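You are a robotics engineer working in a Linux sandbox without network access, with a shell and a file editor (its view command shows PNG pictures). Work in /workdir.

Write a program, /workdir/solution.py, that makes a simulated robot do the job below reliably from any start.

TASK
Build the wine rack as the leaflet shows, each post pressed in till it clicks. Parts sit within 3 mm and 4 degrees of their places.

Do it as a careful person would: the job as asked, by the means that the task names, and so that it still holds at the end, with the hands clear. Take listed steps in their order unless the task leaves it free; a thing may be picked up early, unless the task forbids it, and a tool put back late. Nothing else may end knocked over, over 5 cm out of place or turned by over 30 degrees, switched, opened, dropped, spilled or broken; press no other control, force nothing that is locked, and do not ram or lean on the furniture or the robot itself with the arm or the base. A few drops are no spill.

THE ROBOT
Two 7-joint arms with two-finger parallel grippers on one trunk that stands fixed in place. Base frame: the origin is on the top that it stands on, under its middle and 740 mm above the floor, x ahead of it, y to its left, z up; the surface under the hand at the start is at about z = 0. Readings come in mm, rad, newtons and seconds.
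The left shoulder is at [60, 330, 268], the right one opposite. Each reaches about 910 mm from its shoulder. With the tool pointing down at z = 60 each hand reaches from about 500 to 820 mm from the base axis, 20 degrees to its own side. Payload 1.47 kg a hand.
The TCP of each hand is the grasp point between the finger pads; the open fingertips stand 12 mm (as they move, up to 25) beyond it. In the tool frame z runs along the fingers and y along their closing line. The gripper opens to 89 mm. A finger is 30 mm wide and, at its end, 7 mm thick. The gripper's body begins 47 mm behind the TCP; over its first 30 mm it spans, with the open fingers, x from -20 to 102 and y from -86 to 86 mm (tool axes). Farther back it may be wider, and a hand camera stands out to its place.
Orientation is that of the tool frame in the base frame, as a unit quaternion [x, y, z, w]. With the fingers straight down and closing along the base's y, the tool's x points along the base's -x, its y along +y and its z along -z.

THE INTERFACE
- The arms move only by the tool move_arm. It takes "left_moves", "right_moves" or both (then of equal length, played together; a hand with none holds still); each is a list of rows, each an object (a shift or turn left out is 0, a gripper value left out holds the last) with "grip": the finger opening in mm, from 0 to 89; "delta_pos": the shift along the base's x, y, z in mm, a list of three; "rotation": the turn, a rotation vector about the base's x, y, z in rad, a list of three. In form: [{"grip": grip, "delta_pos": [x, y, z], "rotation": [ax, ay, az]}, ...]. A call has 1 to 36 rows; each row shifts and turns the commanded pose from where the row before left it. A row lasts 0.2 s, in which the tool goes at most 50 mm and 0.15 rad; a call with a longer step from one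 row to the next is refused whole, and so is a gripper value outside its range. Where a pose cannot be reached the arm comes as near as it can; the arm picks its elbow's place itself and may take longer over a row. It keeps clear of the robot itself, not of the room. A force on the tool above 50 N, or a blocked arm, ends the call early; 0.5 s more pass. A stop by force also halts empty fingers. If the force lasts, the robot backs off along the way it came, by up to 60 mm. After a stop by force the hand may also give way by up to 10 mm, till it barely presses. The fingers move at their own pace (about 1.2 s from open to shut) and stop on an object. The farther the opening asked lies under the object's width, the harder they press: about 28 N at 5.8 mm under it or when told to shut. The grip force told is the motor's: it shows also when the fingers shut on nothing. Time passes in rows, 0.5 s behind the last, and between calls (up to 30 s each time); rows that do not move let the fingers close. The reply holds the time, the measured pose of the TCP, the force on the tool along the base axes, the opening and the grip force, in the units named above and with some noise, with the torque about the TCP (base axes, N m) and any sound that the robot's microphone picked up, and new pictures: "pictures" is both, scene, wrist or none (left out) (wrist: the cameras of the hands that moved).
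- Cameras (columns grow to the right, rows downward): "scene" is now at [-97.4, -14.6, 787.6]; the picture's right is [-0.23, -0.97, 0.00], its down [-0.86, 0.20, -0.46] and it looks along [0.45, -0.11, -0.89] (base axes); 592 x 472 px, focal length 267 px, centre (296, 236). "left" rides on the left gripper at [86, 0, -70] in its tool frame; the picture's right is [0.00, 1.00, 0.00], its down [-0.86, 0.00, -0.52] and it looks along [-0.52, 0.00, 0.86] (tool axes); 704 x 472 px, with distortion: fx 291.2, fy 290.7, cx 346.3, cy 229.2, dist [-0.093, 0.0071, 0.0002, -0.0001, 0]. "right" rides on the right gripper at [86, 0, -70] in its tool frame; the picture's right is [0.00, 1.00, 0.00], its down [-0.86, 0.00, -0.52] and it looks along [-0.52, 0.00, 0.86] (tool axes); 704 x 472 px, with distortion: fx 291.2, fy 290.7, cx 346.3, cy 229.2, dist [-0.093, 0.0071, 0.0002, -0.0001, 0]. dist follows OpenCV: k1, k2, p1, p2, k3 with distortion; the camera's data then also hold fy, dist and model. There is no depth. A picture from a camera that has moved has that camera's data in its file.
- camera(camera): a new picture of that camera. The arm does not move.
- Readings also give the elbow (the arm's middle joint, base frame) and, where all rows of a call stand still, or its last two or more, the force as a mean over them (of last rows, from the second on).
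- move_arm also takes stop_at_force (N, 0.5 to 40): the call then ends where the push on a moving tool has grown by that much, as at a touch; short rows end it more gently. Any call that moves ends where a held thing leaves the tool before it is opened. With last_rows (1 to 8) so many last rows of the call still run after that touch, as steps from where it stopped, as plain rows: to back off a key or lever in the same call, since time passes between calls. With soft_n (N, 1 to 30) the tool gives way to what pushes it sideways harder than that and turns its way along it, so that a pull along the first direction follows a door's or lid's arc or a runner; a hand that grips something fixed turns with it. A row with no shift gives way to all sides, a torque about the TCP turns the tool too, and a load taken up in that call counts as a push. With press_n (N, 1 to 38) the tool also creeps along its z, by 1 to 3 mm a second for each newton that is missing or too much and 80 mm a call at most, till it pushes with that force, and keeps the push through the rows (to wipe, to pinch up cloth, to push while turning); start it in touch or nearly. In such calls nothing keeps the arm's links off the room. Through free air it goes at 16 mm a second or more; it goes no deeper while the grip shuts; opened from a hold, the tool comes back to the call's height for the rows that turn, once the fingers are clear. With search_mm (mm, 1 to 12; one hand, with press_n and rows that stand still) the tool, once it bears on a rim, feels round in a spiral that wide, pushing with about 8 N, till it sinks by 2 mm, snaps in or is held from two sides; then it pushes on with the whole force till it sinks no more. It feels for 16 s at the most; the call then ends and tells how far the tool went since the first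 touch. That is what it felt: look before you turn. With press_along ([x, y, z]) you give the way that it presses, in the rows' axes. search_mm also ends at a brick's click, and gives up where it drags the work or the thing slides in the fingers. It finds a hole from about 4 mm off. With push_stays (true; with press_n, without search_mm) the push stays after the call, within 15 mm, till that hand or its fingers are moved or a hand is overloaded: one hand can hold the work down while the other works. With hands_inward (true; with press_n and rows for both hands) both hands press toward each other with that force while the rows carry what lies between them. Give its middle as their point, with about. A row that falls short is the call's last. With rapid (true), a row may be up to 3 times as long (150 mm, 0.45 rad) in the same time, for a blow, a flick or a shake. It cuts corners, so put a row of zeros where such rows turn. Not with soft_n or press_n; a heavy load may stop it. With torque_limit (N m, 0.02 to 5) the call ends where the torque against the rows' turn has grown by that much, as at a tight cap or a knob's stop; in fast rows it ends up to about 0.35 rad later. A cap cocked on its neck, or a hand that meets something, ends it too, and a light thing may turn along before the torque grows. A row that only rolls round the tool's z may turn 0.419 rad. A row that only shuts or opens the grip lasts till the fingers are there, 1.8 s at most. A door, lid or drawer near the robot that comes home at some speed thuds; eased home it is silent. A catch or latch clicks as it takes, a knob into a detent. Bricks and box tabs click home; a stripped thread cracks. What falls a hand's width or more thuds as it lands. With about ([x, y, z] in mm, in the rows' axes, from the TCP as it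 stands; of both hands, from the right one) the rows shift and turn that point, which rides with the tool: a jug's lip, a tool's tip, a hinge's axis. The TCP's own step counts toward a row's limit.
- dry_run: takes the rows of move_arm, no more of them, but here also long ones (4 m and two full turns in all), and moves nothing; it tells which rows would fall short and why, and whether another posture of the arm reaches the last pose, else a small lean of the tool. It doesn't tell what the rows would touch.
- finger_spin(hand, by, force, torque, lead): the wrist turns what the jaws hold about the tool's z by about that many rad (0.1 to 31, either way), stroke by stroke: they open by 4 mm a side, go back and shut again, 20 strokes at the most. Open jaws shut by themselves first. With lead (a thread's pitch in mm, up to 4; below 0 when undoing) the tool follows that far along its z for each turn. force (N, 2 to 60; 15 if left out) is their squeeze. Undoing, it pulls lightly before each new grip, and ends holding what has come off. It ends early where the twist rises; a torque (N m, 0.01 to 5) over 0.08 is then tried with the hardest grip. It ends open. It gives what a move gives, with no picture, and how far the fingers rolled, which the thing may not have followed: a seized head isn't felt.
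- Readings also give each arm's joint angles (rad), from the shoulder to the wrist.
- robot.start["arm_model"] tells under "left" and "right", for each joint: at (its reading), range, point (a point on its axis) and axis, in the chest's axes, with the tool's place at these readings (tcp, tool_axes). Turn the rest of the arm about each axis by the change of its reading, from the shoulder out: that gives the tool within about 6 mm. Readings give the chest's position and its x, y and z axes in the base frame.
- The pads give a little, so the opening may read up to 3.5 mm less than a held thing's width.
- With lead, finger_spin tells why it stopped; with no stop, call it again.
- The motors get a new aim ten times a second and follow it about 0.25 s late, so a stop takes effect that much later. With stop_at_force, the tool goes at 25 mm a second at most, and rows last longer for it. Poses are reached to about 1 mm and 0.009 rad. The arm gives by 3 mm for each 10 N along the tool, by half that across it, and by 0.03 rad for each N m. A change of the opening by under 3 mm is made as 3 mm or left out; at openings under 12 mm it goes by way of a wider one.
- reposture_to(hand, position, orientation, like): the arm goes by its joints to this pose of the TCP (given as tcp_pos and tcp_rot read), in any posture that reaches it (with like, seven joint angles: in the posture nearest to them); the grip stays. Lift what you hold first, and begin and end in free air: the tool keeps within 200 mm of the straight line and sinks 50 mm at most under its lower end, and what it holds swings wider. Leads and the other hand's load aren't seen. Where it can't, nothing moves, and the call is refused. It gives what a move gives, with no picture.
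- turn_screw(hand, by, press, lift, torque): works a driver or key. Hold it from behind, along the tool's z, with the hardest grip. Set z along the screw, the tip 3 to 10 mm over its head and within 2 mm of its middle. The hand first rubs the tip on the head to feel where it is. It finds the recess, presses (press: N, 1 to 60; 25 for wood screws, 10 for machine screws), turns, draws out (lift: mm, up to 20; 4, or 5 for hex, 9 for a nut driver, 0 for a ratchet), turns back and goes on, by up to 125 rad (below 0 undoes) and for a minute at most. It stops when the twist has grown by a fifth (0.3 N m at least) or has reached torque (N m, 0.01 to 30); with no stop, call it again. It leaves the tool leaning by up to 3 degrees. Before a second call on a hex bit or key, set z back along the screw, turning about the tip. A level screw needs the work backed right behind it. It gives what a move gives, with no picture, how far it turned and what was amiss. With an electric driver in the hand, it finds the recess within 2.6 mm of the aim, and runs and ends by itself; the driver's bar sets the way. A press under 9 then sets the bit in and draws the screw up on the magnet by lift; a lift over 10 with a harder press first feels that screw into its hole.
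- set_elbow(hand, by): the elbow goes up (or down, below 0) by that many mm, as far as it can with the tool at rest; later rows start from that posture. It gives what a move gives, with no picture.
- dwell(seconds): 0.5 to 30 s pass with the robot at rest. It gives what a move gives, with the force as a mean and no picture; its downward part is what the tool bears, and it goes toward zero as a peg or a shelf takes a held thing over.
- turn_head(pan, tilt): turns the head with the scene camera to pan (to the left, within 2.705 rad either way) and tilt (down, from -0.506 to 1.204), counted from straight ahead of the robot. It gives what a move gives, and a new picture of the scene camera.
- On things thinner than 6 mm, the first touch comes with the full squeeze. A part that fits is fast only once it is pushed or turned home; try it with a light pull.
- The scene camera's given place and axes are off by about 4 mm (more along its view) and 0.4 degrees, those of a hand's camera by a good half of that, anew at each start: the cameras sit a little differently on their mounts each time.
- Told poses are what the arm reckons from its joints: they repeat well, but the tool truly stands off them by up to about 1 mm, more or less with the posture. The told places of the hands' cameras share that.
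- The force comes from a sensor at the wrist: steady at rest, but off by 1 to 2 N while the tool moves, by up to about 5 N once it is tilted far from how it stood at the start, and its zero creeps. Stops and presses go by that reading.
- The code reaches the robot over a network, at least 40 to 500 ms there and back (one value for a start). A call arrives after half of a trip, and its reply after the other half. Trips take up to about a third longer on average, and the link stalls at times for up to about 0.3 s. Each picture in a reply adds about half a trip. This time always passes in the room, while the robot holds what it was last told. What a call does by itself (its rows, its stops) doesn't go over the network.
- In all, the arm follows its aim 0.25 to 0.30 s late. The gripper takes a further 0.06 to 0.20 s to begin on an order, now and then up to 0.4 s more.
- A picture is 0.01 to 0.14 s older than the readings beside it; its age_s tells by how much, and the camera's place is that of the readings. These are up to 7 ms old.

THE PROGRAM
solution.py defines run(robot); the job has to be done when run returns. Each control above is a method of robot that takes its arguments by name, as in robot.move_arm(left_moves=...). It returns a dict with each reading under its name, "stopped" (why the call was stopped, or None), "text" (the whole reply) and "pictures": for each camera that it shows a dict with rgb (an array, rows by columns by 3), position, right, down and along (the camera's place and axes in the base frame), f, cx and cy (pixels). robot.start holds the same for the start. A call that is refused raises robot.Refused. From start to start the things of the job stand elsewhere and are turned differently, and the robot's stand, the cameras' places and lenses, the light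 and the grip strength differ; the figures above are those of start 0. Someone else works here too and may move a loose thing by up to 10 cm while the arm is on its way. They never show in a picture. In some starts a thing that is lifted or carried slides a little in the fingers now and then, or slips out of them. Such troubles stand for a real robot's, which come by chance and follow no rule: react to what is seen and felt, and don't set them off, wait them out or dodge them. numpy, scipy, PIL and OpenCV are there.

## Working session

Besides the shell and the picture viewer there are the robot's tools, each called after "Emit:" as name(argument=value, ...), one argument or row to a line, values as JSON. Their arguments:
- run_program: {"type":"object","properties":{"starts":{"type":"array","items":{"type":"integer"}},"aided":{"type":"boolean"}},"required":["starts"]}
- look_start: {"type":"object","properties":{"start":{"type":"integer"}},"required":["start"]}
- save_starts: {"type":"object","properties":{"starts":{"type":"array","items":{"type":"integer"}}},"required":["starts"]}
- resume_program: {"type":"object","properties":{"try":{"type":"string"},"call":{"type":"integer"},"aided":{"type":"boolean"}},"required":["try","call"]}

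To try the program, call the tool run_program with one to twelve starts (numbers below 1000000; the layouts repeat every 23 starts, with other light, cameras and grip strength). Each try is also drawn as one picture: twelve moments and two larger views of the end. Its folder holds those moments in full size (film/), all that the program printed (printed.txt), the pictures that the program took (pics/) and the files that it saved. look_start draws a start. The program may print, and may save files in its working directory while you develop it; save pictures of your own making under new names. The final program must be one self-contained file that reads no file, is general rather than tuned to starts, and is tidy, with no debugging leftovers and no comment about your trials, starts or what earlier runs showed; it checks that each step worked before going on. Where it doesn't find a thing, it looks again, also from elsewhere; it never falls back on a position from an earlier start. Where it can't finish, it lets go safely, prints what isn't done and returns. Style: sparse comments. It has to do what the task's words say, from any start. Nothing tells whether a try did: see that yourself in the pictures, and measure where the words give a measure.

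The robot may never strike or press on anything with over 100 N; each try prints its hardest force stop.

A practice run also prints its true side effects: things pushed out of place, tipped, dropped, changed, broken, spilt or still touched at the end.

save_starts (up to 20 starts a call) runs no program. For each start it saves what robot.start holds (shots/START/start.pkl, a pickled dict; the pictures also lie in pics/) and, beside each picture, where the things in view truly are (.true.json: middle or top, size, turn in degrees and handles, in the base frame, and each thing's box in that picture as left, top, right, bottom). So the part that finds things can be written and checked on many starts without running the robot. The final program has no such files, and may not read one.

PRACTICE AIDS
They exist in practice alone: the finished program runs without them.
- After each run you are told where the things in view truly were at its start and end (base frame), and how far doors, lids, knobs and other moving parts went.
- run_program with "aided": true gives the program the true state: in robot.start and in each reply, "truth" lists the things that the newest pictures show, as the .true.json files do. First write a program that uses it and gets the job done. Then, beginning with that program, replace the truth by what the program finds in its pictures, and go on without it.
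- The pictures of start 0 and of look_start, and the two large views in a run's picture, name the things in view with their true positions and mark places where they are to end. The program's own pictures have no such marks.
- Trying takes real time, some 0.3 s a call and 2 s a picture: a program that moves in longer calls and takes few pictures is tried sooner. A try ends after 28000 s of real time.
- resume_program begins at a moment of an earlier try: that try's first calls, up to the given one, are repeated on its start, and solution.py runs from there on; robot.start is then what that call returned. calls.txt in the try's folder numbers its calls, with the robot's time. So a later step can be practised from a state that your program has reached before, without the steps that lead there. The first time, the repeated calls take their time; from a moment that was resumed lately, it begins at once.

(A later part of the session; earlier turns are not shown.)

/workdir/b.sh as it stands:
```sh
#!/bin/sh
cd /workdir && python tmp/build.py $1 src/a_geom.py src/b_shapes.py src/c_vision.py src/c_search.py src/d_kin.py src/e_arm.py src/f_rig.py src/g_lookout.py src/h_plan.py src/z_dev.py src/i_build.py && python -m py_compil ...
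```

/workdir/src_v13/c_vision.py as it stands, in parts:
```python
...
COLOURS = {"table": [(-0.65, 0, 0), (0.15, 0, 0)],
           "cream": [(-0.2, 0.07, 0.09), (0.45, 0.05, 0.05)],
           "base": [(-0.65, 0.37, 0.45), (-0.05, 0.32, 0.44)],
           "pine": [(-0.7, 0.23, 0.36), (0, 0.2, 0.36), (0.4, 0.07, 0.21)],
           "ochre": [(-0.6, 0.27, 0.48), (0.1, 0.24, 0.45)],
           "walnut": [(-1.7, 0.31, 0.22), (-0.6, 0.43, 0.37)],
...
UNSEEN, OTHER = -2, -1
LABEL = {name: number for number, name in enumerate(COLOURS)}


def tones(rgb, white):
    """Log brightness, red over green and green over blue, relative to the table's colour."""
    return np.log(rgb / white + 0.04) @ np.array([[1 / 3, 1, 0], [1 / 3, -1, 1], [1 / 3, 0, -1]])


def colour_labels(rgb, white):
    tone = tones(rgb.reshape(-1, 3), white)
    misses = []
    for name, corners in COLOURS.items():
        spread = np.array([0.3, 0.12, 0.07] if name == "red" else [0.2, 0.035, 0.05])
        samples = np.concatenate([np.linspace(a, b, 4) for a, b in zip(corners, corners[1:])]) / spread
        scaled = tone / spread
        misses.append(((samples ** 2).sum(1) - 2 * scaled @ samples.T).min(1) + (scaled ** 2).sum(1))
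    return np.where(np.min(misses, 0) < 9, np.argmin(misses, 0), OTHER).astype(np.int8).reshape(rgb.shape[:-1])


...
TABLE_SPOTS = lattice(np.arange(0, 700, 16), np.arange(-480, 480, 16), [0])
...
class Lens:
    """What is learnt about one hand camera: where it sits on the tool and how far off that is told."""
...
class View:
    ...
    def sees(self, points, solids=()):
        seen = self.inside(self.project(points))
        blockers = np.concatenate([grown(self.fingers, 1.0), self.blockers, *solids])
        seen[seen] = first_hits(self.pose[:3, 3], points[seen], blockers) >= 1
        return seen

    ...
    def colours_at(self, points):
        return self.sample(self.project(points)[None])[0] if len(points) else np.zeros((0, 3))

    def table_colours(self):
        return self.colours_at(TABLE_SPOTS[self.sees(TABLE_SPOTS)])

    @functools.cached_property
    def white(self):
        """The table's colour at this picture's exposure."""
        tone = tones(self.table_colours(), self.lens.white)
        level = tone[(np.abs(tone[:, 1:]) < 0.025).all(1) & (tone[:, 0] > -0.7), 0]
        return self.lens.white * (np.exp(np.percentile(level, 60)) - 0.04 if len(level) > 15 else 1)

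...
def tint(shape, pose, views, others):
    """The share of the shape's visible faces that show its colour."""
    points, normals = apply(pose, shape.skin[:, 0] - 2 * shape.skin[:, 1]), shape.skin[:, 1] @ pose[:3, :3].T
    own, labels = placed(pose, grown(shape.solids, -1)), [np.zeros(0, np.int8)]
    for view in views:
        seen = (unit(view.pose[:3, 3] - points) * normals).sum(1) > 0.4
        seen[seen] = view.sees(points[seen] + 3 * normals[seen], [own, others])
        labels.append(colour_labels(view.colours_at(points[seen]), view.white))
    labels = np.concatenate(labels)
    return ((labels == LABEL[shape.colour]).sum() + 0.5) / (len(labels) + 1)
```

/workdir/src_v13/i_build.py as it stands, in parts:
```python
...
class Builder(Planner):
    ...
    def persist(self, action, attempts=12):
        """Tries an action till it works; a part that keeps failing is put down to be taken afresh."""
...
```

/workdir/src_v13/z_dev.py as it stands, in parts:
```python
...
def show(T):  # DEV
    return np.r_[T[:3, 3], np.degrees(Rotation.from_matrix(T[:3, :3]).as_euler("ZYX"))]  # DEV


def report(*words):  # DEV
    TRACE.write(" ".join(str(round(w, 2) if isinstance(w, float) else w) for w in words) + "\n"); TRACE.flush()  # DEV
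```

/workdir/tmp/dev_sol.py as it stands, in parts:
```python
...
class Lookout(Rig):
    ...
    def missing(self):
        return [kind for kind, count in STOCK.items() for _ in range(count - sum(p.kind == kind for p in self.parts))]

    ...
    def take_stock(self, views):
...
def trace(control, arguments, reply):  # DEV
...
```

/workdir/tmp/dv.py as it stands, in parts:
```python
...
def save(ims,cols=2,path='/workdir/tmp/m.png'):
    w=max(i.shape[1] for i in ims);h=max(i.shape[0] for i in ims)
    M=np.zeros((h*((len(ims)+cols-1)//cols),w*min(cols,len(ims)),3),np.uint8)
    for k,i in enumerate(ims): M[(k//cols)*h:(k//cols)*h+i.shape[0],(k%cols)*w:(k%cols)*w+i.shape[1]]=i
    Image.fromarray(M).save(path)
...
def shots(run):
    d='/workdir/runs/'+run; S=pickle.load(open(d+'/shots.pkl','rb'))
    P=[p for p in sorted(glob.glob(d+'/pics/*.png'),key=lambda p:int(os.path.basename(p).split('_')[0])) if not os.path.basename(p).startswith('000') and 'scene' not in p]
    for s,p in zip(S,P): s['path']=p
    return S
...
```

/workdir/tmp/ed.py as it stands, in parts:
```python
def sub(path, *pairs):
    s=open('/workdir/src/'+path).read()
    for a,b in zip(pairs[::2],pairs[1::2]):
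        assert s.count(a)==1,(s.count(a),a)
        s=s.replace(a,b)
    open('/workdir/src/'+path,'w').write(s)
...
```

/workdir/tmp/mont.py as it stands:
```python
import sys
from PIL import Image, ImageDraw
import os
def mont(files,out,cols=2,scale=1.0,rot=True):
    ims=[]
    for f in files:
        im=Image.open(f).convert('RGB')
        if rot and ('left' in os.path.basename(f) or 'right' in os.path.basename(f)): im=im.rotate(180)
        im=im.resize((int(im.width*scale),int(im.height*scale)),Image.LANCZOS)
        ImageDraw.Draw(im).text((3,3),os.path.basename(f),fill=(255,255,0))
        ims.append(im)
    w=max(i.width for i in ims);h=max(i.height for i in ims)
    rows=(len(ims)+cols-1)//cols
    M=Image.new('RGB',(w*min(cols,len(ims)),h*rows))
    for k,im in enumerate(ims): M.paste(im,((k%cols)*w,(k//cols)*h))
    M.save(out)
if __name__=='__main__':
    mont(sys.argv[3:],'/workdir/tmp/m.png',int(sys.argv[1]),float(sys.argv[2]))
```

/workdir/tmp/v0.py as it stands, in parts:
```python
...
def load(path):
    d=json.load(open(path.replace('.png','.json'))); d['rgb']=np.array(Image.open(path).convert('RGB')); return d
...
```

View /workdir/runs/052_start293/film.png

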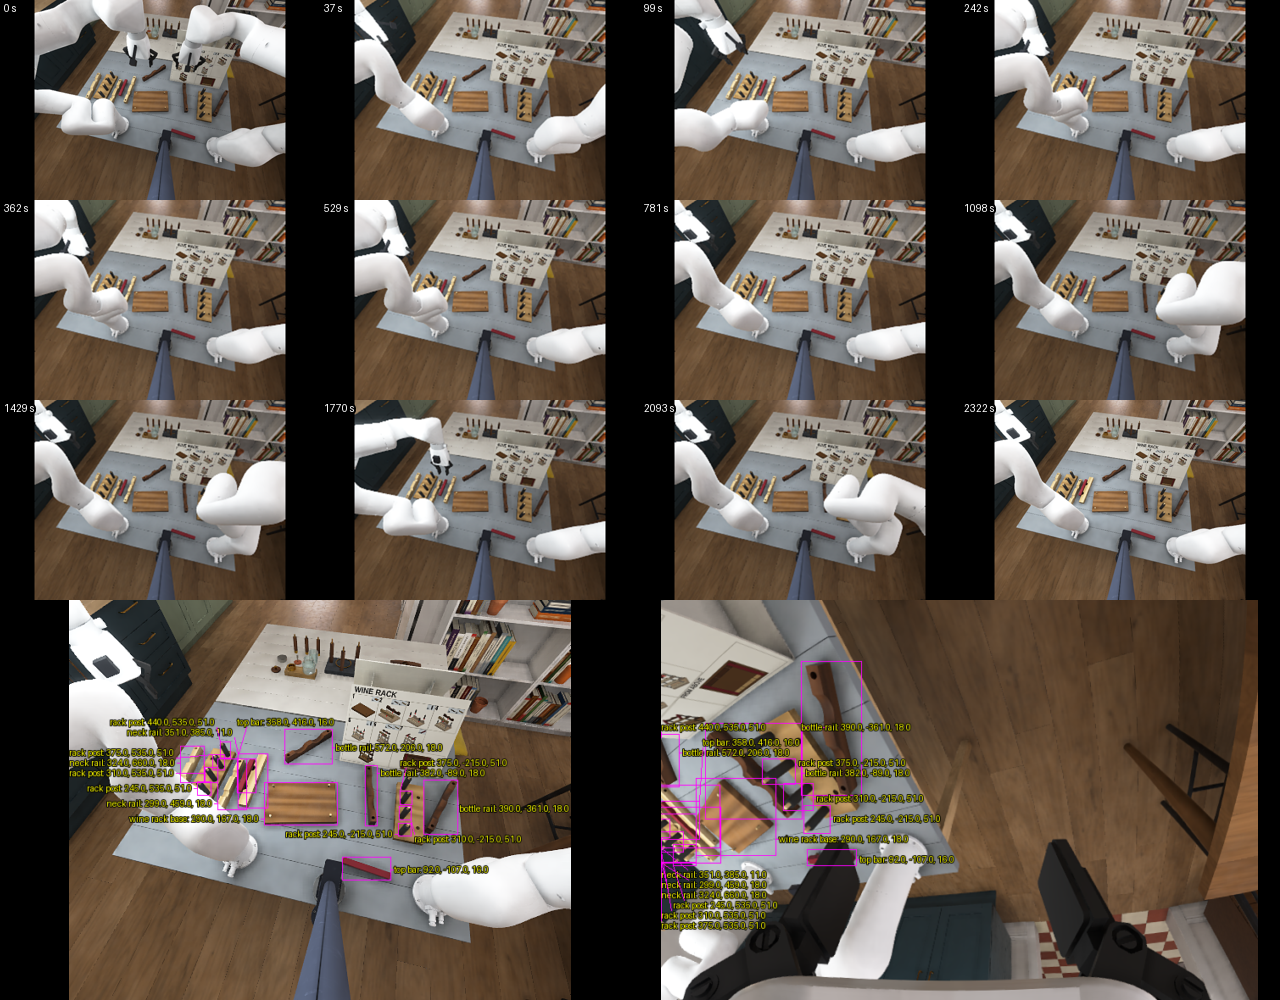

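```bash
cd /workdir && P=runs/052_start293/pics; python - <<'E'
import glob,json,os
for p in sorted(glob.glob('/workdir/runs/052_start293/pics/*.json'),key=lambda p:int(os.path.basename(p).split('_')[0])):
    m=json.load(open(p))
    if m['position'][2]<300: print(os.path.basename(p),m['position'])
E
cat > tmp/x_short.py <<'E'
def run(robot):
    b = Builder(robot)
    b.persist(b.survey, 1)
    for p in b.parts + b.lost:
        report(p.kind, show(p.pose), getattr(p, "score", None), p in b.lost)
    report([a.lens.white for a in b.arms], [show(a.lens.error) for a in b.arms])
    b.persist(b.advance, 2)
E
./x.sh tmp/x_short.py; cat src/c_search.py
```

```text
216_left.json [468.1, 356.2, 210.6]
291_left.json [442.3, 356.1, 217.8]
365_left.json [296.0, 353.3, 210.6]
437_left.json [295.1, 352.9, 217.2]
509_left.json [467.6, 356.8, 217.9]
581_left.json [467.6, 356.8, 210.8]
654_left.json [442.5, 356.4, 210.1]
726_left.json [466.9, 357.0, 217.7]
797_left.json [457.5, 357.2, 195.5]
869_left.json [482.9, 357.1, 188.8]
942_right.json [365.4, 353.8, 240.7]
944_right.json [365.7, 353.4, 161.9]
1029_left.json [361.8, 377.7, 194.9]
from c_vision import *  # DEV


# ---------------------------------------------------------------- searching by colour

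ANYWHERE = np.array([[-3000.0, -3000.0], [3000.0, 3000.0]])
RAILS = ("neck rail", "bottle rail")


class Cloud:
    """The colours that some views show at the cells of a block of space."""

    CELL = 5.0

    def __init__(self, views, low, high, solids=NO_SOLIDS, table=ANYWHERE):
        axes = [np.arange(a, b + 1, self.CELL) for a, b in zip(low, high)]
        self.low, self.shape, self.points = np.array(low, float), [len(axis) for axis in axes], lattice(*axes)
        self.labels = np.array([view.labels_at(self.points, solids, table) for view in views])
        self.seen = (self.labels != UNSEEN).sum(0)

    def votes(self, colour):
        return (self.labels == LABEL[colour]).sum(0)

    def evidence(self, colour):
        share = (self.votes(colour) - self.votes("table")) / np.maximum(self.seen, 2)
        return ndimage.gaussian_filter(np.maximum(share, 0).reshape(self.shape), 0.7, mode="nearest")

    def erase(self, colour, pose, half):
        within = (np.abs(apply(inverse(pose), self.points)) < half).all(1)
        self.labels[within & (self.labels == LABEL[colour])] = OTHER

    def discount(self, views, part):
        """Erases the colour that comes from a known part behind the cells."""
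        for view, labels in zip(views, self.labels):
            eye, cells = view.pose[:3, 3], np.flatnonzero(labels == LABEL[part.shape.colour])
            behind = first_hits(eye, eye + 2000 * unit(self.points[cells] - eye), grown(part.solids, 2)) < 1
            labels[cells[behind]] = OTHER

    def best_place(self, colour, core, halo, attitudes, heights, random):
        """The pose that has most of the colour at its core points and least at its halo points."""
        field = np.pad(self.evidence(colour), 1)
        offsets = np.concatenate([core, halo])
        weights = np.r_[np.full(len(core), 1 / len(core)), np.full(len(halo), -0.5 / max(len(halo), 1))]

        def scores(centres, rots, order):
            cells = (centres[:, None] + offsets @ np.swapaxes(rots, -1, -2) - self.low) / self.CELL + 1
            return ndimage.map_coordinates(field, np.moveaxis(cells, -1, 0), order=order, prefilter=False) @ weights

        z = self.points[:, 2]
        seeds = self.points[(field[1:-1, 1:-1, 1:-1].ravel() > 0.25) & (z >= heights[0]) & (z <= heights[1])]
        if not len(seeds):
            return None, 0.0
        seeds = random.permutation(seeds)[:int(6e6 / len(attitudes) / len(offsets))]
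        table = np.array([scores(seeds, rot, 0) for rot in attitudes])
        attitude, seed = np.unravel_index(table.argmax(), table.shape)
        pose, level = frame(seeds[seed], attitudes[attitude]), np.allclose(attitudes[:, 2, 2], 1)
        for size in (1, 1, 0.6, 0.4, 0.25):
            twists = size * random.normal(size=(300, 6)) * ([7, 7, 0, 0, 0, 0.05] if level else [6, 6, 4, 0.07, 0.07, 0.07])
            found = scores(pose[:3, 3] + twists[:, :3], rotvec(twists[:, 3:]) @ pose[:3, :3], 1)
            pose = twisted(pose, twists[np.argsort(-found)[:12]].mean(0))
        return pose, found.max()


def attitudes(yaws, tilts=(0,)):
    """Rotations of the x axis to so many headings at each of these tilts (degrees)."""
    return Rotation.from_euler("ZY", [(yaw * 360 / yaws, tilt) for tilt in tilts for yaw in range(yaws)
                                      if tilt or yaw < yaws / 2], degrees=True).as_matrix()


def footprint(length, width):
    """Points inside a flat rectangle and points round it."""
    xs, ys = np.linspace(-1, 1, 11) * (length / 2 - 5), np.linspace(-1, 1, 1 + int(width / 30)) * max(width / 2 - 11, 0)
    sides = lattice(xs[1::2], np.array(SIGNS) * (width / 2 + 9), [0])
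    return lattice(xs, ys, [0]), np.concatenate([sides, lattice(np.array(SIGNS) * (length / 2 + 8), ys, [0])])


def resting_poses(kind, axis):
    """How a part whose length runs along the x axis of `axis` may rest on the table or in a holder."""
    flat = frame(axis[:3, 3] * [1, 1, 0], rotvec(EZ * heading(axis)))
    if kind == "base":
        return [flat @ frame(18 * EZ)]
    if kind == "holder":
        return [flat @ turn(EZ, a) @ frame([0, -28, 9]) for a in (0, np.pi)]
    if kind == "post" and abs(axis[2, 0]) > 0.7:
        return [frame(flat[:3, 3] + 51 * EZ)]
    if kind == "post":
        return [flat @ frame(11 * EZ) @ turn(EY, s * np.pi / 2) for s in SIGNS]
    height, off = (16, BAR_MIDDLE) if kind == "top bar" else (18, 0)
    return ([flat @ frame(height * EZ) @ turn(EX, a) for a in (0, np.pi)]
            + [flat @ frame(11 * EZ) @ turn(EX, s * np.pi / 2) @ frame(-off * EZ) for s in SIGNS])


def leaning_poses(kind, axis):
    if kind == "post":
        return [axis @ turn(EY, s * np.pi / 2) for s in SIGNS]
    return [axis @ turn(EX, k * np.pi / 4) @ frame(-BAR_MIDDLE * EZ * (kind == "top bar")) for k in range(8)]


LOOSE = stiffness(12, 0.25)
NEARLY_FLAT = stiffness([20, 20, 3], [0.01, 0.01, 0.3])
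WIDE_REACH = (9.0, 5.0, 3.0, 1.5)


def best_views(views, pose, solids, count=5):
    spots = apply(pose, np.vstack([np.eye(3), -np.eye(3)]) * [50, 12, 20])
    worth = [view.sees(spots, [solids]).mean() / np.linalg.norm(view.pose[:3, 3] - pose[:3, 3]) for view in views]
    return [views[i] for i in np.argsort(worth)[::-1][:count] if worth[i] > 0]


def locate(kind, cloud, random, leaning=False):
    """Takes the likeliest patch for this kind of part out of the cloud, as a frame with x along its length."""
    shape = SHAPES[kind]
    length, width = (POST_BODY, WIDTH) if kind == "post" else 2 * shape.half[:2]
    if kind == "post":
        turns, heights = attitudes(24, (0, 20, 40, 65, 90)), (5, 300)
    elif leaning and width < 30:
        turns, heights = attitudes(60, (0, 6, 13, 22, 35)), (5, 300)
    else:
        turns, heights = attitudes(72), (10, 25) if kind == "top bar" else (15, 15)
    axis, score = cloud.best_place(shape.colour, *footprint(length, width), turns, heights, random)
    if score < 0.15:
        return None
    cloud.erase(shape.colour, axis, [length / 2 + 8, width / 2 + 5, 22])
    return axis


def credit(shape, fit, views, solids):
    """How well the views bear out a fit, by its edges and by its colour."""
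    return min(fit.support, 1.5 * tint(shape, fit.pose, views, solids))


def slid_by(shape, pose, views, solids):
    """How far along its length a top bar lies from this pose, by where the views show red. Its edges hardly tell."""
    if shape.colour != "red":
        return 0
    spots, slides = apply(pose, lattice(np.arange(-190, 191, 2), [0], [BAR_MIDDLE])), np.arange(-110, 111, 2)
    misses = np.abs(slides) / 20
    for view in views:
        eye, seen = view.pose[:3, 3], spots[view.sees(spots, [solids])]
        red = tones(view.colours_at(seen), view.white) @ [0, 1, -1] > 0.4
        for k, slide in enumerate(slides):
            own = placed(pose @ frame(slide * EX), shape.solids)
            to_body, to_pegs = (first_hits(eye, 2 * seen - eye, some) for some in (own[:1], own[1:]))
            misses[k] += np.where(to_body < to_pegs, ~red, red / 2).sum()
    slide = slides[misses.argmin()]
    report("      red", slide, misses.min(), misses[slides == 0])  # DEV
    return slide if abs(slide) > 5 else 0


def fit_sliding(shape, pose, views, solids, prior):
    """A fit that is also tried some way along the part's length, where few edges tell its place."""
    first = Fit(shape, pose, views, solids, prior, WIDE_REACH)
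    steps = np.arange(1, 5 if shape.half.max() > 100 else 3)
    slides = {*(9 * steps), *(-9 * steps), slid_by(shape, first.pose, views, solids)} - {0}
    ways = np.outer(sorted(slides), first.pose[:3, shape.half.argmax()])
    return max([first] + [Fit(shape, shifted(first.pose, way), views, solids, prior) for way in ways],
               key=lambda fit: fit.support - 0.02 * (fit is not first))


def turned_over(kind, fit, views, solids):
    """The best fit with another face up, for a part that would then look much the same."""
    middle, quarters = (BAR_MIDDLE, (1, 2, 3)) if kind == "top bar" else (0, (2,) if kind in RAILS else ())
    poses = [fit.pose @ frame(middle * EZ) @ turn(EX, k * np.pi / 2) @ frame(-middle * EZ) for k in quarters]
    fits = [Fit(SHAPES[kind], pose, views, solids, fit.prior) for pose in poses]
    return max(fits, key=lambda other: other.evidence, default=fit)


def identify(kind, axis, views, solids, leaning=False):
    """The best fit among the ways that such a part can lie along this axis, and its credit."""
    shape, views = SHAPES[kind], best_views(views, axis, solids)
    trials = [(pose, NEARLY_FLAT if kind == "top bar" else ON_TABLE) for pose in resting_poses(kind, axis)]
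    if leaning and kind != "base":
        trials += [(pose, LOOSE) for pose in leaning_poses(kind, axis)]

    def merit(fit):
        return fit.support - 0.03 * (fit.prior is LOOSE) - 0.03 * max(sunk(shape, fit.pose, solids) - 3, 0)

    fits = [Fit(shape, pose, views, solids, prior, WIDE_REACH) for pose, prior in trials]
    first = np.array([f.support for f in fits])  # DEV
    fits = [fit_sliding(shape, fit.pose, views, solids, fit.prior) for fit in sorted(fits, key=merit)[-3:]]
    best = max(fits, key=merit)
    best = max(best, turned_over(kind, best, views, solids), key=lambda fit: fit.evidence)
    report("   identify", kind, show(axis), show(best.pose), first, np.array([f.support for f in fits]), len(views), tint(shape, best.pose, views, solids))  # DEV
    return best, credit(shape, best, views, solids)


def find_table(ground):
    """The table's corners (low, high) from a cloud of the plane z = 0."""
    grey = (ground.votes("table") > ground.seen / 3).reshape(ground.shape[:2])
    patches, _ = ndimage.label(ndimage.binary_opening(grey, iterations=2))
    sizes = np.bincount(patches.ravel())
    grey = (patches > 0) & (sizes[patches] > 0.05 * sizes[1:].max())
    spans = [np.flatnonzero(grey.sum(1 - axis) > 25)[[0, -1]] for axis in (0, 1)]
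    return ground.low[:2] + ground.CELL * np.array(spans).T


def find_leaflet(ground, table, random):
    """The rough pose of the leaflet's board, which leans back from its foot, or None."""
    ground.labels[:, ground.points[:, 0] > table[1, 0] - 10] = OTHER
    across = np.linspace(-205, 205, 15)
    core = np.concatenate([lattice([0, 8], across, [0]), lattice([40, 80], [-205, 205], [0])])
    halo = np.concatenate([lattice([-14], across, [0]), lattice([0, 40, 80], [-225, 225], [0])])
    turns = Rotation.from_rotvec(np.outer(np.linspace(-0.8, 0.8, 33), EZ)).as_matrix()
    foot, score = ground.best_place("cream", core, halo, turns, (0, 0), random)
    report("   leaflet", show(foot), score)  # DEV
    return foot @ frame(-7 * EX) @ turn(EY, 0.5) if score > 0.15 else None


def leaflet_solids(pose, views=(), screens=NO_SOLIDS):
    """The space that the leaflet takes up, with a margin that is slim if the views show its edges well."""
    if pose is None:
        return NO_SOLIDS
    fit = Fit(LEAFLET, pose, views, screens, stiffness([20, 20, 0.1], [0.002, 0.02, 0.1]), WIDE_REACH)
    report("   leaflet", show(fit.pose), fit.support)  # DEV
    pose, margin = (fit.pose, [2, 8, 0]) if fit.support > 0.55 else (pose, [8, 14, 0])
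    return placed(pose, grown(LEAFLET.solids, margin))
```

Emit:
run_program(
  starts=[293],
)

```text
start 293: the program ran to its end; ended at 541 s after 238 calls; force stops 0; side effects: none; picture: runs/053_start293/film.png
truly, at the start (base frame, mm): wine rack base middle [290.0, 167.0, 18.0], turned -76.0 degrees; neck rail middle [356.0, 354.0, 18.0], turned 2.0 degrees; bottle rail middle [572.0, 206.0, 18.0], turned 142.0 degrees; neck rail middle [299.0, 459.0, 18.0], turned 1.0 degrees; bottle rail middle [382.0, -89.0, 18.0], turned 11.0 degrees; neck rail middle [324.0, 660.0, 18.0], turned 6.0 degrees; bottle rail middle [390.0, -361.0, 18.0], turned -23.0 degrees; top bar middle [358.0, 416.0, 16.0], turned 92.0 degrees; top bar middle [92.0, -107.0, 16.0], turned 174.0 degrees; rack post middle [245.0, 535.0, 51.0], turned -90.0 degrees; rack post middle [310.0, 535.0, 51.0], turned -90.0 degrees; rack post middle [245.0, -215.0, 51.0], turned -90.0 degrees; rack post middle [310.0, -215.0, 51.0], turned -90.0 degrees; rack post middle [375.0, 535.0, 51.0], turned -90.0 degrees; rack post middle [440.0, 535.0, 51.0], turned -90.0 degrees; rack post middle [375.0, -215.0, 51.0], turned -90.0 degrees
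truly, at the end (base frame, mm): wine rack base middle [290.0, 167.0, 18.0], turned -76.0 degrees; neck rail middle [356.0, 354.0, 18.0], turned 2.0 degrees; bottle rail middle [572.0, 206.0, 18.0], turned 142.0 degrees; neck rail middle [299.0, 459.0, 18.0], turned 1.0 degrees; bottle rail middle [382.0, -89.0, 18.0], turned 11.0 degrees; neck rail middle [324.0, 660.0, 18.0], turned 6.0 degrees; bottle rail middle [390.0, -361.0, 18.0], turned -23.0 degrees; top bar middle [358.0, 416.0, 16.0], turned 92.0 degrees; top bar middle [92.0, -107.0, 16.0], turned 174.0 degrees; rack post middle [245.0, 535.0, 51.0], turned -90.0 degrees; rack post middle [310.0, 535.0, 51.0], turned -90.0 degrees; rack post middle [245.0, -215.0, 51.0], turned -90.0 degrees; rack post middle [310.0, -215.0, 51.0], turned -90.0 degrees; rack post middle [375.0, 535.0, 51.0], turned -90.0 degrees; rack post middle [440.0, 535.0, 51.0], turned -90.0 degrees; rack post middle [375.0, -215.0, 51.0], turned -90.0 degrees
solution.py:1528: UserWarning: Gimbal lock detected. Setting third angle to zero since it is not possible to uniquely determine all angles.
  fit, score = identify(kind, axis, views, self.screens(), leaning=True)
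Setback: a neck rail is not where it was.
Setback: a neck rail is not where it was.
```

```bash
cd /workdir && cp tmp/solution_final_052.py solution.py; grep -v "^   #" runs/053_start293/trace.txt | cut -c1-220 | head -50; echo ...; grep -v "^   #" runs/053_start293/trace.txt | grep -A32 "^base" | cut -c1-260; P=runs/052_start293/pics; python tmp/mont.py 3 0.8 $P/011_left.png $P/021_left.png $P/023_left.png $P/216_left.png $P/365_left.png $P/942_right.png
```

```text
   leaflet [490.92 554.45   0.     5.74   0.     0.  ] 0.68
   leaflet [483.95 553.75   0.     5.74  28.65   0.  ] 0.0
   identify base [292.12 169.42  15.   103.45   0.     0.  ] [292.97 165.91  18.   103.61  -0.     0.  ] [0.45] [0.5] 5 0.86
   identify holder [ 344.63 -240.95   15.     -0.      0.      0.  ] [ 344.35 -212.83    9.   -179.94   -0.      0.  ] [0.4  0.53] [0.42 0.53] 5 0.71
   identify neck rail [359.8  355.22  15.     2.31   0.     0.  ] [359.76 353.92  18.01   1.92   0.     0.  ] [0.49 0.47 0.32 0.32] [0.34 0.46 0.49] 5 0.62
   identify neck rail [263.47 454.02  15.     0.49   0.     0.  ] [299.42 457.33  18.    -1.09  -0.   180.  ] [0.2  0.22 0.24 0.23] [0.34 0.33 0.33] 4 0.42
   identify neck rail [ 334.53 -190.23   15.      0.07    0.      0.  ] [ 345.05 -192.79   18.      0.64    0.   -180.  ] [0.17 0.19 0.15 0.16] [0.22 0.17 0.22] 5 0.3
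   identify bottle rail [ 392.16 -360.71   15.    158.39    0.      0.  ] [ 390.43 -358.35   17.96  157.52    0.      0.  ] [0.65 0.47 0.3  0.29] [0.29 0.47 0.65] 5 0.95
   identify bottle rail [384.77 -86.23  15.    11.37   0.     0.  ] [383.27 -85.96  17.99  10.51  -0.     0.  ] [0.56 0.48 0.32 0.36] [0.4  0.48 0.56] 5 0.88
   identify bottle rail [574.59 209.52  15.   142.04   0.     0.  ] [576.69 205.96  17.99 142.04   0.     0.  ] [0.49 0.43 0.27 0.37] [0.39 0.43 0.5 ] 5 0.76
      red 0 8.0 [8.]
      red 2 19.6 [20.5]
      red 0 2.5 [2.5]
   identify top bar [363.26 416.37  25.     2.31   0.     0.  ] [362.07 416.87  16.99   3.57   2.09   0.7 ] [0.62 0.44 0.36 0.37] [0.42 0.44 0.62] 5 0.97
      red 0 8.0 [8.]
      red -2 8.1 [9.5]
      red 0 4.5 [4.5]
   identify top bar [  94.67 -106.19   25.     84.28    0.      0.  ] [  98.94 -107.54   20.1    84.26    0.3    -1.08] [0.5  0.3  0.35 0.39] [0.39 0.4  0.5 ] 3 0.99
   identify base [292.12 169.42  15.   103.45   0.     0.  ] [289.9  167.92  17.99 103.63   0.    -0.  ] [0.86] [0.86] 5 0.87
   identify neck rail [359.8  355.22  15.     2.31   0.     0.  ] [355.98 354.11  18.     1.67   0.     0.  ] [0.69 0.61 0.33 0.32] [0.34 0.61 0.69] 5 0.62
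   identify neck rail [263.47 454.02  15.     0.49   0.     0.  ] [297.67 459.73  17.99   0.93  -0.    -0.  ] [0.34 0.35 0.27 0.3 ] [0.4  0.69 0.61] 4 0.48
   identify neck rail [ 334.53 -190.23   15.      0.07    0.      0.  ] [ 347.44 -191.43   18.      3.32    0.    180.  ] [0.17 0.17 0.14 0.17] [0.17 0.17 0.2 ] 5 0.3
   identify bottle rail [ 392.16 -360.71   15.    158.39    0.      0.  ] [ 391.   -360.51   18.    157.4    -0.      0.  ] [0.86 0.57 0.29 0.3 ] [0.29 0.57 0.86] 5 0.98
   identify bottle rail [384.77 -86.23  15.    11.37   0.     0.  ] [382.85 -87.93  17.98  10.62   0.     0.  ] [0.85 0.64 0.37 0.28] [0.39 0.64 0.85] 5 0.97
   identify bottle rail [574.59 209.52  15.   142.04   0.     0.  ] [572.5  206.98  18.03 141.82  -0.    -0.  ] [0.83 0.62 0.3  0.43] [0.43 0.62 0.83] 5 0.89
      red -2 8.1 [8.5]
      red 0 5.0 [5.]
      red 0 4.0 [4.]
   identify top bar [363.26 416.37  25.     2.31   0.     0.  ] [357.88 416.91  16.24   1.91  -0.29   0.08] [0.82 0.36 0.4  0.45] [0.43 0.51 0.82] 5 1.0
      red 0 10.0 [10.]
      red 0 4.0 [4.]
      red 0 1.0 [1.]
   identify top bar [  94.67 -106.19   25.     84.28    0.      0.  ] [  91.83 -106.49   14.83   83.64   -0.2     1.9 ] [0.7  0.28 0.38 0.27] [0.31 0.48 0.71] 3 0.99
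   leaflet [476.03 549.86  -0.     5.74  29.9    0.13] 0.09
    rack [ 0.18  0.93 -1.42] -0.19 0.81 418.5
    confirm post [ 440.68 -215.55   50.99  165.31    0.      0.  ] [ 0.16 -0.95 -0.  ] 0.79 0.79 386.0
    confirm post [ 375.46 -214.95   50.99 -168.82   -0.      0.  ] [-0.32 -0.51 -0.  ] 0.72 0.72 401.0
    confirm post [ 309.42 -214.36   51.   -165.24   -0.      0.  ] [-1.28  0.   -0.  ] 0.72 0.72 407.0
    confirm post [ 244.16 -214.25   51.    161.48   -0.      0.  ] [-1.6   0.32 -0.  ] 0.82 0.82 409.0
    confirm bottle rail [ 390.23 -360.55   17.99  157.54   -0.      0.  ] [-0.79 -0.05 -0.  ] 0.78 0.78 872.5
    confirm bottle rail [382.27 -88.46  17.97  10.58   0.     0.  ] [-0.72 -0.43 -0.01] 0.79 0.79 885.5
   identify neck rail [ 320.44 -291.26   25.96   -0.2     0.2     0.03] [ 337.66 -297.28   18.      0.08   -0.   -180.  ] [0.17 0.23 0.12 0.17 0.18 0.12 0.1  0.16 0.23 0.14 0.09 0.15] [0.21 0.12 0.24] 4 0.19
   identify neck rail [ 209.93 -431.31   26.99    0.02    1.9    -0.03] [ 209.93 -434.93   30.74    0.59   -0.86  159.38] [0.09 0.12 0.11 0.12 0.22 0.18 0.15 0.18 0.23 0.18 0.4  0.19] [0.22 0.23 0.46] 4 0.04
   identify neck rail [587.06 -95.34 107.75  90.05   0.21  -0.07] [592.71 -89.43 102.55  89.84   1.55  33.19] [0.21 0.23 0.18 0.16 0.34 0.36 0.37 0.32 0.31 0.32 0.32 0.28] [0.36 0.39 0.38] 4 0.12
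   identify neck rail [543.78 -55.82  57.03  59.78  45.42  -2.03] [566.19 -21.47  11.    56.36   0.    90.  ] [0.15 0.14 0.14 0.14 0.3  0.3  0.31 0.24 0.29 0.3  0.31 0.23] [0.17 0.19 0.19] 4 0.18
   identify neck rail [ 362.11 -291.4    25.82   -0.2     0.2     0.03] [ 395.78 -297.11   18.      0.57   -0.   -180.  ] [0.2  0.24 0.1  0.15 0.2  0.13 0.12 0.18 0.22 0.14 0.11 0.16] [0.17 0.21 0.28] 4 0.17
   identify neck rail [ 251.57 -431.29   25.61    0.02    1.9    -0.03] [ 288.58 -435.56   30.67   -1.05    1.18  161.09] [0.1  0.12 0.11 0.12 0.2  0.2  0.13 0.18 0.22 0.15 0.18 0.15] [0.25 0.21 0.25] 4 0.01
   identify neck rail [587.02 -53.67 107.59  90.05   0.21  -0.07] [593.9  -87.65  98.89  90.51  -0.72  33.24] [0.17 0.17 0.14 0.13 0.29 0.3  0.35 0.27 0.23 0.24 0.3  0.25] [0.36 0.42 0.38] 4 0.08
   identify neck rail [ 278.78 -291.11   26.11   -0.2     0.2     0.03] [ 276.   -295.79   40.68   -0.01   -1.47  158.16] [0.13 0.14 0.09 0.11 0.16 0.1  0.08 0.12 0.17 0.1  0.09 0.13] [0.09 0.12 0.15] 4 0.15
   identify neck rail [ 168.29 -431.32   28.37    0.02    1.9    -0.03] [ 135.5  -437.69   26.96    0.7    -0.97  158.04] [0.1  0.13 0.1  0.13 0.21 0.23 0.18 0.2  0.22 0.16 0.15 0.18] [0.21 0.25 0.21] 4 0.09
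...
base [290.15 167.83  17.06 103.64   0.    -0.  ] 0.86 False
holder [ 343.25 -214.89    9.   -179.98   -0.      0.  ] 0.88 False
post [ 439.47 -214.56   51.    156.75    0.      0.  ] 0.85 False
post [ 375.18 -214.68   50.99 -166.54   -0.      0.  ] 0.84 False
post [ 310.58 -214.88   51.   -165.09   -0.      0.  ] 0.8 False
post [ 245.64 -215.07   51.    162.15   -0.      0.  ] 0.78 False
neck rail [356.36 354.42  17.99   1.79   0.     0.  ] 0.69 False
neck rail [297.78 459.68  17.99   0.9   -0.    -0.  ] 0.69 False
bottle rail [ 390.3  -360.52   18.    157.4    -0.      0.  ] 0.86 False
bottle rail [382.9  -88.05  17.97  10.64   0.     0.  ] 0.85 False
bottle rail [572.71 207.24  18.04 141.88  -0.    -0.  ] 0.83 False
top bar [357.93 416.87  16.39   1.91  -0.01   0.08] 0.82 False
top bar [  91.84 -106.52   16.3    83.45   -0.18    3.11] 0.71 False
neck rail [ 347.44 -191.43   18.      3.32    0.    180.  ] 0.2 True
[array([197.1 , 218.73, 232.56], dtype=float32), array([151.1 , 153.74, 155.7 ], dtype=float32)] [array([-0.7 ,  3.13,  4.38,  0.18, -0.26, -0.17]), array([ 1.49, -1.05, -1.54,  0.2 ,  0.06, -0.02])]
    rack [ 0.09  0.06 -0.08] 0.02 0.85 770.0
    confirm post [ 439.59 -214.5    51.    153.91    0.      0.  ] [0.12 0.06 0.  ] 0.71 0.71 491.0
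    confirm post [ 375.23 -214.48   50.99 -150.39   -0.      0.  ] [0.05 0.2  0.  ] 0.68 0.68 508.0
    confirm post [ 310.36 -214.81   51.   -150.71   -0.      0.  ] [-0.22  0.08  0.  ] 0.77 0.77 506.0
    confirm post [ 245.54 -215.09   51.    158.53   -0.      0.  ] [-0.11 -0.03 -0.  ] 0.73 0.73 508.0
    confirm neck rail [356.37 354.51  17.99   1.8   -0.     0.  ] [ 0.01  0.09 -0.  ] 0.63 0.63 1054.5
    confirm bottle rail [ 390.35 -360.57   18.    157.44   -0.      0.  ] [ 0.05 -0.05  0.01] 0.79 0.79 1102.0
    confirm bottle rail [383.27 -88.06  17.97  10.62   0.     0.  ] [ 0.37 -0.01 -0.  ] 0.81 0.81 1051.5
    confirm bottle rail [572.83 207.35  18.04 141.86   0.    -0.  ] [ 0.12  0.11 -0.  ] 0.84 0.84 1131.0
      red 0 4.0 [4.]
    confirm top bar [357.78 417.03  16.43   1.93   0.01   0.2 ] [-0.15  0.16  0.03] 0.79 0.79 691.0
      red 0 4.0 [4.]
      red 0 4.0 [4.]
    confirm top bar [  91.55 -106.35   15.69   83.57   -0.02    3.51] [-0.29  0.18 -0.61] 0.7 0.7 593.5
   identify neck rail [ 734.04 -281.96   47.65  -58.36   31.01    1.4 ] [ 720.57 -258.12   11.    -57.04   -0.    -90.  ] [0.1  0.09 0.13 0.12 0.15 0.17 0.18 0.16 0.14 0.16 0.2  0.16] [0.13 0.16 0.18] 5 0.04
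   identify neck rail [ 534.23 -229.46   43.48  -80.28   32.16   -1.42] [ 538.39 -253.41   18.    -86.69   -0.    180.  ] [0.16 0.16 0.19 0.13 0.24 0.19 0.17 0.14 0.22 0.21 0.18 0.18] [0.2  0.22 0.2 ] 5 0.19
   identify neck rail [ 540.07  -55.66   26.45 -137.02   37.33    7.14] [ 567.59  -31.14   18.   -136.8    -0.   -180.  ] [0.16 0.16 0.14 0.14 0.27 0.25 0.23 0.23 0.25 0.22 0.23 0.24] [0.19 0.16 0.18] 5 0.15
   identify neck rail [ 752.78 -312.37   26.19  -58.36   31.01    1.4 ] [ 752.38 -312.71   11.    -58.7     0.    -90.  ] [0.11 0.12 0.12 0.12 0.16 0.16 0.18 0.11 0.17 0.15 0.19 0.09] [0.12 0.12 0.12] 5 0.03
```

View /workdir/tmp/m.png

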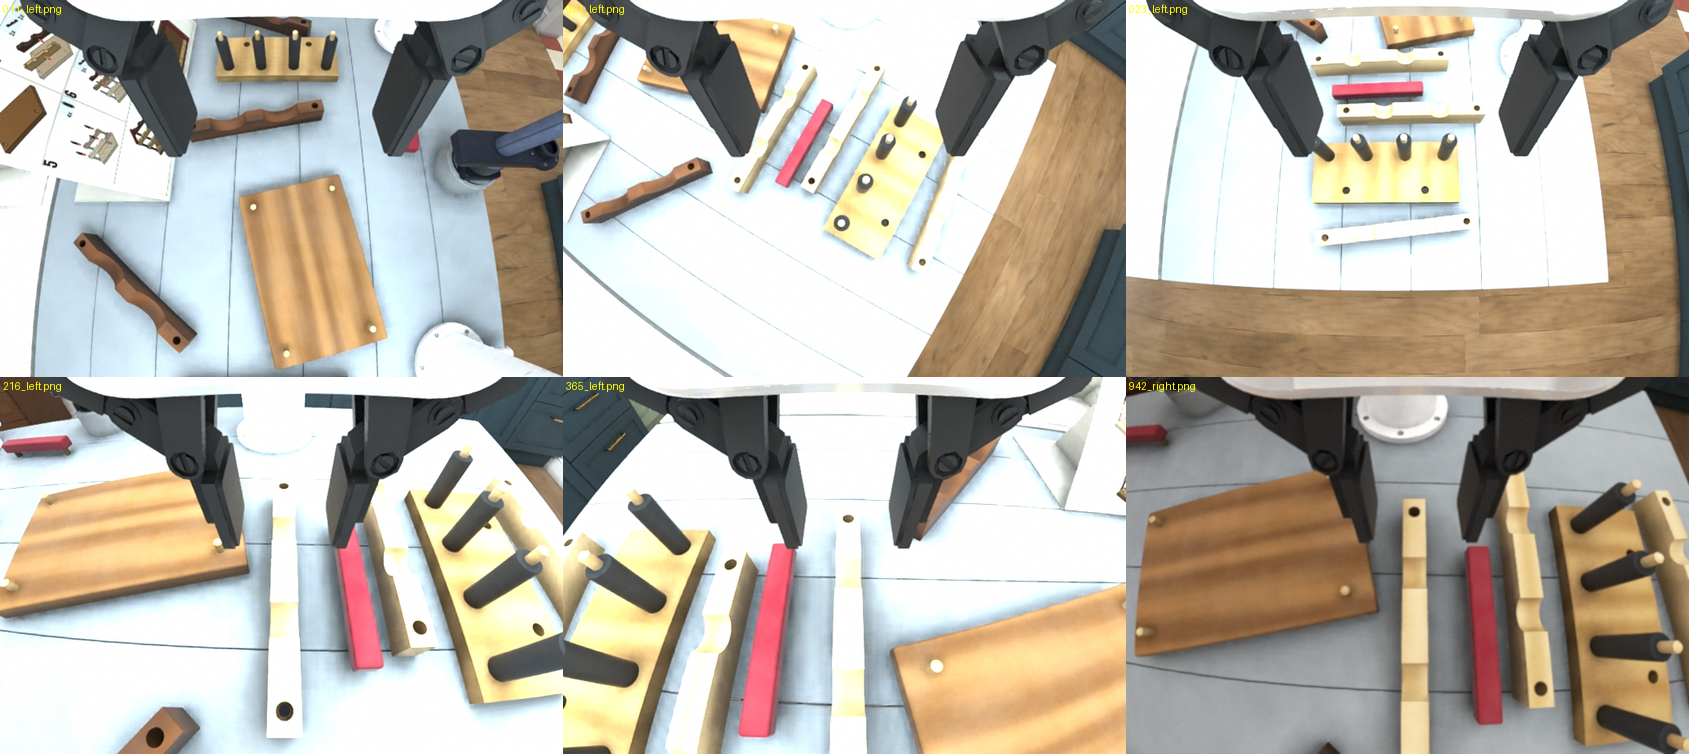

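```bash
cd /workdir && cat > tmp/expo.py <<'E'
import glob, os, json, numpy as np, cv2, re
seen = {}
for d in sorted(glob.glob('/workdir/runs/0*_start*')):
    ps = sorted(glob.glob(d + '/pics/*.png'), key=lambda p: int(os.path.basename(p).split('_')[0]))
    if len(ps) > 40: seen[int(d.split('start')[1])] = (d, ps)
R = []
for s, (d, ps) in seen.items():
    for h in ('left', 'right'):
        c = [(cv2.imread(p)[:380:4, ::4].min(-1) >= 249).mean() for p in [p for p in ps if p.endswith(h + '.png')][:7]]
        if len(c) == 7: R.append((np.mean(c[1:]), s, h, np.round(c, 2), os.path.basename(d)))
R.sort(key=lambda r: -r[0]); print(len(seen), 'starts', len(R))
for r in R[:22]: print(round(r[0], 3), *r[1:])
print(np.percentile([r[0] for r in R], [50, 75, 90, 95]))
E
python tmp/expo.py; ls tmp/*.py | tr '\n' ' '; ls shots | wc -l; df -h . | tail -1
```

```text
139 starts 278
0.277 293 left [0.31 0.13 0.35 0.35 0.43 0.33 0.07] 053_start293
0.1 253 right [0.05 0.11 0.02 0.13 0.17 0.11 0.07] 045_start253
0.096 215 right [0.21 0.14 0.03 0.25 0.08 0.01 0.07] 037_start215
0.029 244 left [0.03 0.03 0.   0.   0.07 0.05 0.03] 040_start244
0.028 180 left [0.   0.07 0.03 0.   0.05 0.01 0.  ] 033_start180
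0.022 203 right [0.15 0.   0.03 0.03 0.   0.   0.07] 035_start203
0.022 260 right [0.01 0.   0.   0.08 0.   0.   0.05] 045_start260
0.022 245 left [0.   0.   0.   0.03 0.01 0.07 0.02] 044_start245
0.021 200 left [0.01 0.   0.   0.01 0.06 0.04 0.01] 035_start200
0.019 304 left [0.   0.   0.01 0.01 0.06 0.04 0.  ] 052_start304
0.018 275 left [0.01 0.   0.   0.   0.06 0.04 0.  ] 046_start275
0.018 291 right [0.   0.   0.02 0.02 0.   0.   0.06] 051_start291
0.016 183 right [0.   0.   0.02 0.   0.   0.   0.07] 033_start183
0.015 258 right [0.   0.   0.   0.09 0.   0.   0.  ] 045_start258
0.014 235 right [0.1  0.02 0.02 0.01 0.   0.   0.04] 044_start235
0.013 180 right [0.   0.   0.01 0.   0.   0.   0.06] 033_start180
0.012 246 left [0.04 0.   0.02 0.   0.05 0.   0.  ] 040_start246
0.012 156 right [0.   0.   0.02 0.   0.   0.   0.05] 037_start156
0.012 304 right [0.   0.   0.01 0.   0.   0.   0.06] 052_start304
0.012 221 right [0.   0.   0.02 0.   0.   0.   0.05] 038_start221
0.011 222 left [0.   0.   0.   0.01 0.   0.06 0.  ] 038_start222
0.011 287 right [0.   0.   0.01 0.   0.   0.   0.06] 048_start287
[0.00023425 0.00373305 0.01030004 0.01419508]
tmp/a.py tmp/a1.py tmp/a2.py tmp/armfit.py tmp/build.py tmp/c1.py tmp/c2.py tmp/c3.py tmp/c4.py tmp/c5.py tmp/dev_sol.py tmp/dv.py tmp/e1.py tmp/e10.py tmp/e11.py tmp/e2.py tmp/e3.py tmp/e4.py tmp/e5.py tmp/e6.py tmp/e7.py tmp/e8.py tmp/e9.py tmp/ed.py tmp/exp_base.py tmp/expo.py tmp/fake.py tmp/h1.py tmp/h2.py tmp/h3.py tmp/ih.py tmp/ih2.py tmp/l1.py tmp/l2.py tmp/lc.py tmp/lc2.py tmp/lean.py tmp/lf.py tmp/meas.py tmp/mont.py tmp/ov.py tmp/p1.py tmp/p2.py tmp/p3.py tmp/p4.py tmp/p7.py tmp/p8.py tmp/p9.py tmp/q1.py tmp/q2.py tmp/q3.py tmp/q5.py tmp/q6.py tmp/q7.py tmp/q8.py tmp/q9.py tmp/r1.py tmp/r2.py tmp/r3.py tmp/r4.py tmp/r5.py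 tmp/r6.py tmp/r7.py tmp/r8.py tmp/s2.py tmp/s3.py tmp/scanlib.py tmp/sh1.py tmp/solution_final_038.py tmp/solution_final_040.py tmp/solution_final_045.py tmp/solution_final_048.py tmp/solution_final_052.py tmp/st.py tmp/sum.py tmp/t1.py tmp/t2.py tmp/t3.py tmp/t4.py tmp/t5.py tmp/v0.py tmp/vs.py tmp/w1.py tmp/w2.py tmp/w3.py tmp/w4.py tmp/w5.py tmp/x_275.py tmp/x_288.py tmp/x_bar.py tmp/x_drop.py tmp/x_end.py tmp/x_env.py tmp/x_hole.py tmp/x_limbs.py tmp/x_low.py tmp/x_near.py tmp/x_ref.py tmp/x_sag.py tmp/x_short.py tmp/x_side.py tmp/x_slide.py tmp/x_swap.py 23
/dev/vda        252G   11G   71G  13% /
```

```bash
cd /workdir && cp tmp/dev_sol.py tmp/old_sol.py && cd tmp && python - <<'E'
from ed import sub
sub('c_vision.py', '''LABEL = {name: number for number, name in enumerate(COLOURS)}
''', '''LABEL = {name: number for number, name in enumerate(COLOURS)}
TONE_AXES = np.array([[1 / 3, 1, 0], [1 / 3, -1, 1], [1 / 3, 0, -1]])
GLARE = 248
''', '''np.log(rgb / white + 0.04) @ np.array([[1 / 3, 1, 0], [1 / 3, -1, 1], [1 / 3, 0, -1]])
''', '''np.log(rgb / white + 0.04) @ TONE_AXES


def overexposed(tone, white):
    """The tones through which a colour fades to white as its channels clip."""
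    rgb = (np.exp(tone @ np.linalg.inv(TONE_AXES)) - 0.04) * white
    brighter = np.outer(np.geomspace(1, 1.9, 12), rgb)
    return tones(np.minimum(brighter[brighter.max(1) > 255], 255), white)
''', '''def colour_labels(rgb, white):
''', '''def colour_labels(rgb, white):
    """The nearest colour for each pixel; one that is burnt out tells nothing."""
''', '''        samples = np.concatenate([np.linspace(a, b, 4) for a, b in zip(corners, corners[1:])]) / spread
''', '''        shades = [np.linspace(a, b, 4) for a, b in zip(corners, corners[1:])]
        samples = np.concatenate([*shades, overexposed(corners[-1], white)]) / spread
''', '''    return np.where(np.min(misses, 0) < 9, np.argmin(misses, 0), OTHER).astype(np.int8).reshape(rgb.shape[:-1])
''', '''    labels = np.where(np.min(misses, 0) < 9, np.argmin(misses, 0), OTHER).reshape(rgb.shape[:-1])
    return np.where((rgb > GLARE).all(-1), UNSEEN, labels).astype(np.int8)
''', '''(len(labels) + 1)''', '''((labels != UNSEEN).sum() + 1)''',
'''        return self.colours_at(TABLE_SPOTS[self.sees(TABLE_SPOTS)])
''', '''        colours = self.colours_at(TABLE_SPOTS[self.sees(TABLE_SPOTS)])
        return colours[(colours < GLARE).all(1)]
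''')
E
cd /workdir && cat > tmp/d.sh <<'E'
#!/bin/sh
cd /workdir && ./b.sh >/dev/null && cp solution.py tmp/dev_sol.py && cp tmp/solution_final_052.py solution.py
E
chmod +x tmp/d.sh; tmp/d.sh
cat > tmp/sv.py <<'E'
import sys, os, glob, pickle, importlib
os.environ['OMP_NUM_THREADS']='1'; os.environ['OPENBLAS_NUM_THREADS']='1'
os.chdir('/workdir/tmp')
import numpy as np
from PIL import Image
def load(M, d, count=12, gain=None, calibrated=False):
    S = pickle.load(open(d + '/shots.pkl', 'rb'))
    pics = sorted((p for p in glob.glob(d + '/pics/*.png') if not os.path.basename(p).startswith('000')), key=lambda p: int(os.path.basename(p).split('_')[0]))
    L = {h: M.Lens() for h in ('left', 'right')}; V = []
    for s, p in zip(S, pics):
        if count == 12 and s['white'] is not None or len(V) >= count: break
        rgb = np.array(Image.open(p).convert('RGB'))
        if gain and s['hand'] in gain: rgb = np.minimum(rgb * gain[s['hand']], 255).astype(np.uint8)
        v = M.View(dict(s['meta'], rgb=rgb), L[s['hand']], s['pose'], s['opening']); v.blockers = s['blockers']; v.hand = s['hand']; v.n = s['n']; V.append(v)
    return V
def rig(M):
    r = M.Lookout.__new__(M.Lookout)
    r.parts, r.lost, r.clues, r.arms, r.rack, r.random, r.table = [], [], [], [], {}, np.random.default_rng(0), M.ANYWHERE
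    return r
PAL = np.array([[120,130,150],[255,255,200],[200,110,30],[255,255,0],[0,200,0],[90,40,10],[0,0,0],[255,0,0],[0,255,255],[255,0,255]], np.uint8)
if __name__ == '__main__':
    import dev_sol as M
    V = load(M, '../runs/053_start293'); r = rig(M); r.take_stock(V)
    print(r.table.ravel(), [v.white.round() for v in V[:6]])
    for p in r.parts + r.lost: print(p.kind, M.show(p.pose), round(p.score, 2), p in r.lost)
    print(r.missing()); os.system('grep leaflet trace.txt')
    Image.fromarray(np.vstack([np.hstack([x for v in V[k:k+2] for x in (v.image[::2, ::2].astype(np.uint8)[::-1, ::-1], PAL[v.labels][::-1, ::-1])]) for k in (0, 2, 4)])).save('m.png')
E
python tmp/sv.py
```

```text
   leaflet [ 606.52 -164.19    0.     14.55    0.      0.  ] 0.52
   leaflet [ 599.74 -165.95    0.     14.55   28.65   -0.  ] 0.0
   leaflet [ 599.22 -167.52    0.01   14.91   29.57    0.33] 0.13
[ -45. -445.  785.  760.] [array([155., 148., 126.], dtype=float32), array([155., 148., 126.], dtype=float32), array([155., 148., 126.], dtype=float32), array([155., 148., 126.], dtype=float32), array([155., 148., 126.], dtype=float32), array([155., 148., 126.], dtype=float32)]
holder [ 342.98 -215.09    9.   -179.98    0.      0.  ] 0.53 False
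post [ 440.22 -214.66   51.   -125.91    0.      0.  ] 0.66 False
post [ 245.46 -214.68   51.    147.95   -0.      0.  ] 0.72 False
bottle rail [ 390.75 -360.75   18.    157.39   -0.      0.  ] 0.76 False
top bar [  91.57 -106.57   14.93   83.71    0.06    2.51] 0.69 False
base [289.66 168.09  18.   103.48   0.    -0.  ] 0.59 True
post [ 375.4  -214.79   50.99 -165.12    0.      0.  ] 0.35 True
post [ 310.25 -214.83   51.    174.55    0.      0.  ] 0.3 True
neck rail [345.88 524.74  18.     0.41   0.   180.  ] 0.31 True
neck rail [345.37 544.27  11.     0.68   0.   -90.  ] 0.19 True
neck rail [367.35 176.89  11.   105.6   -0.    90.  ] 0.2 True
bottle rail [382.65 -88.72  18.01  10.38  -0.01   0.  ] 0.59 True
bottle rail [564.75 212.7   18.01 142.7   -0.   180.  ] 0.35 True
top bar [358.44 417.14  18.54   2.08  -0.1   -0.1 ] 0.62 True
['base', 'holder', 'neck rail', 'neck rail', 'neck rail', 'bottle rail', 'bottle rail', 'top bar', 'post', 'post', 'post', 'post', 'post', 'post']
```

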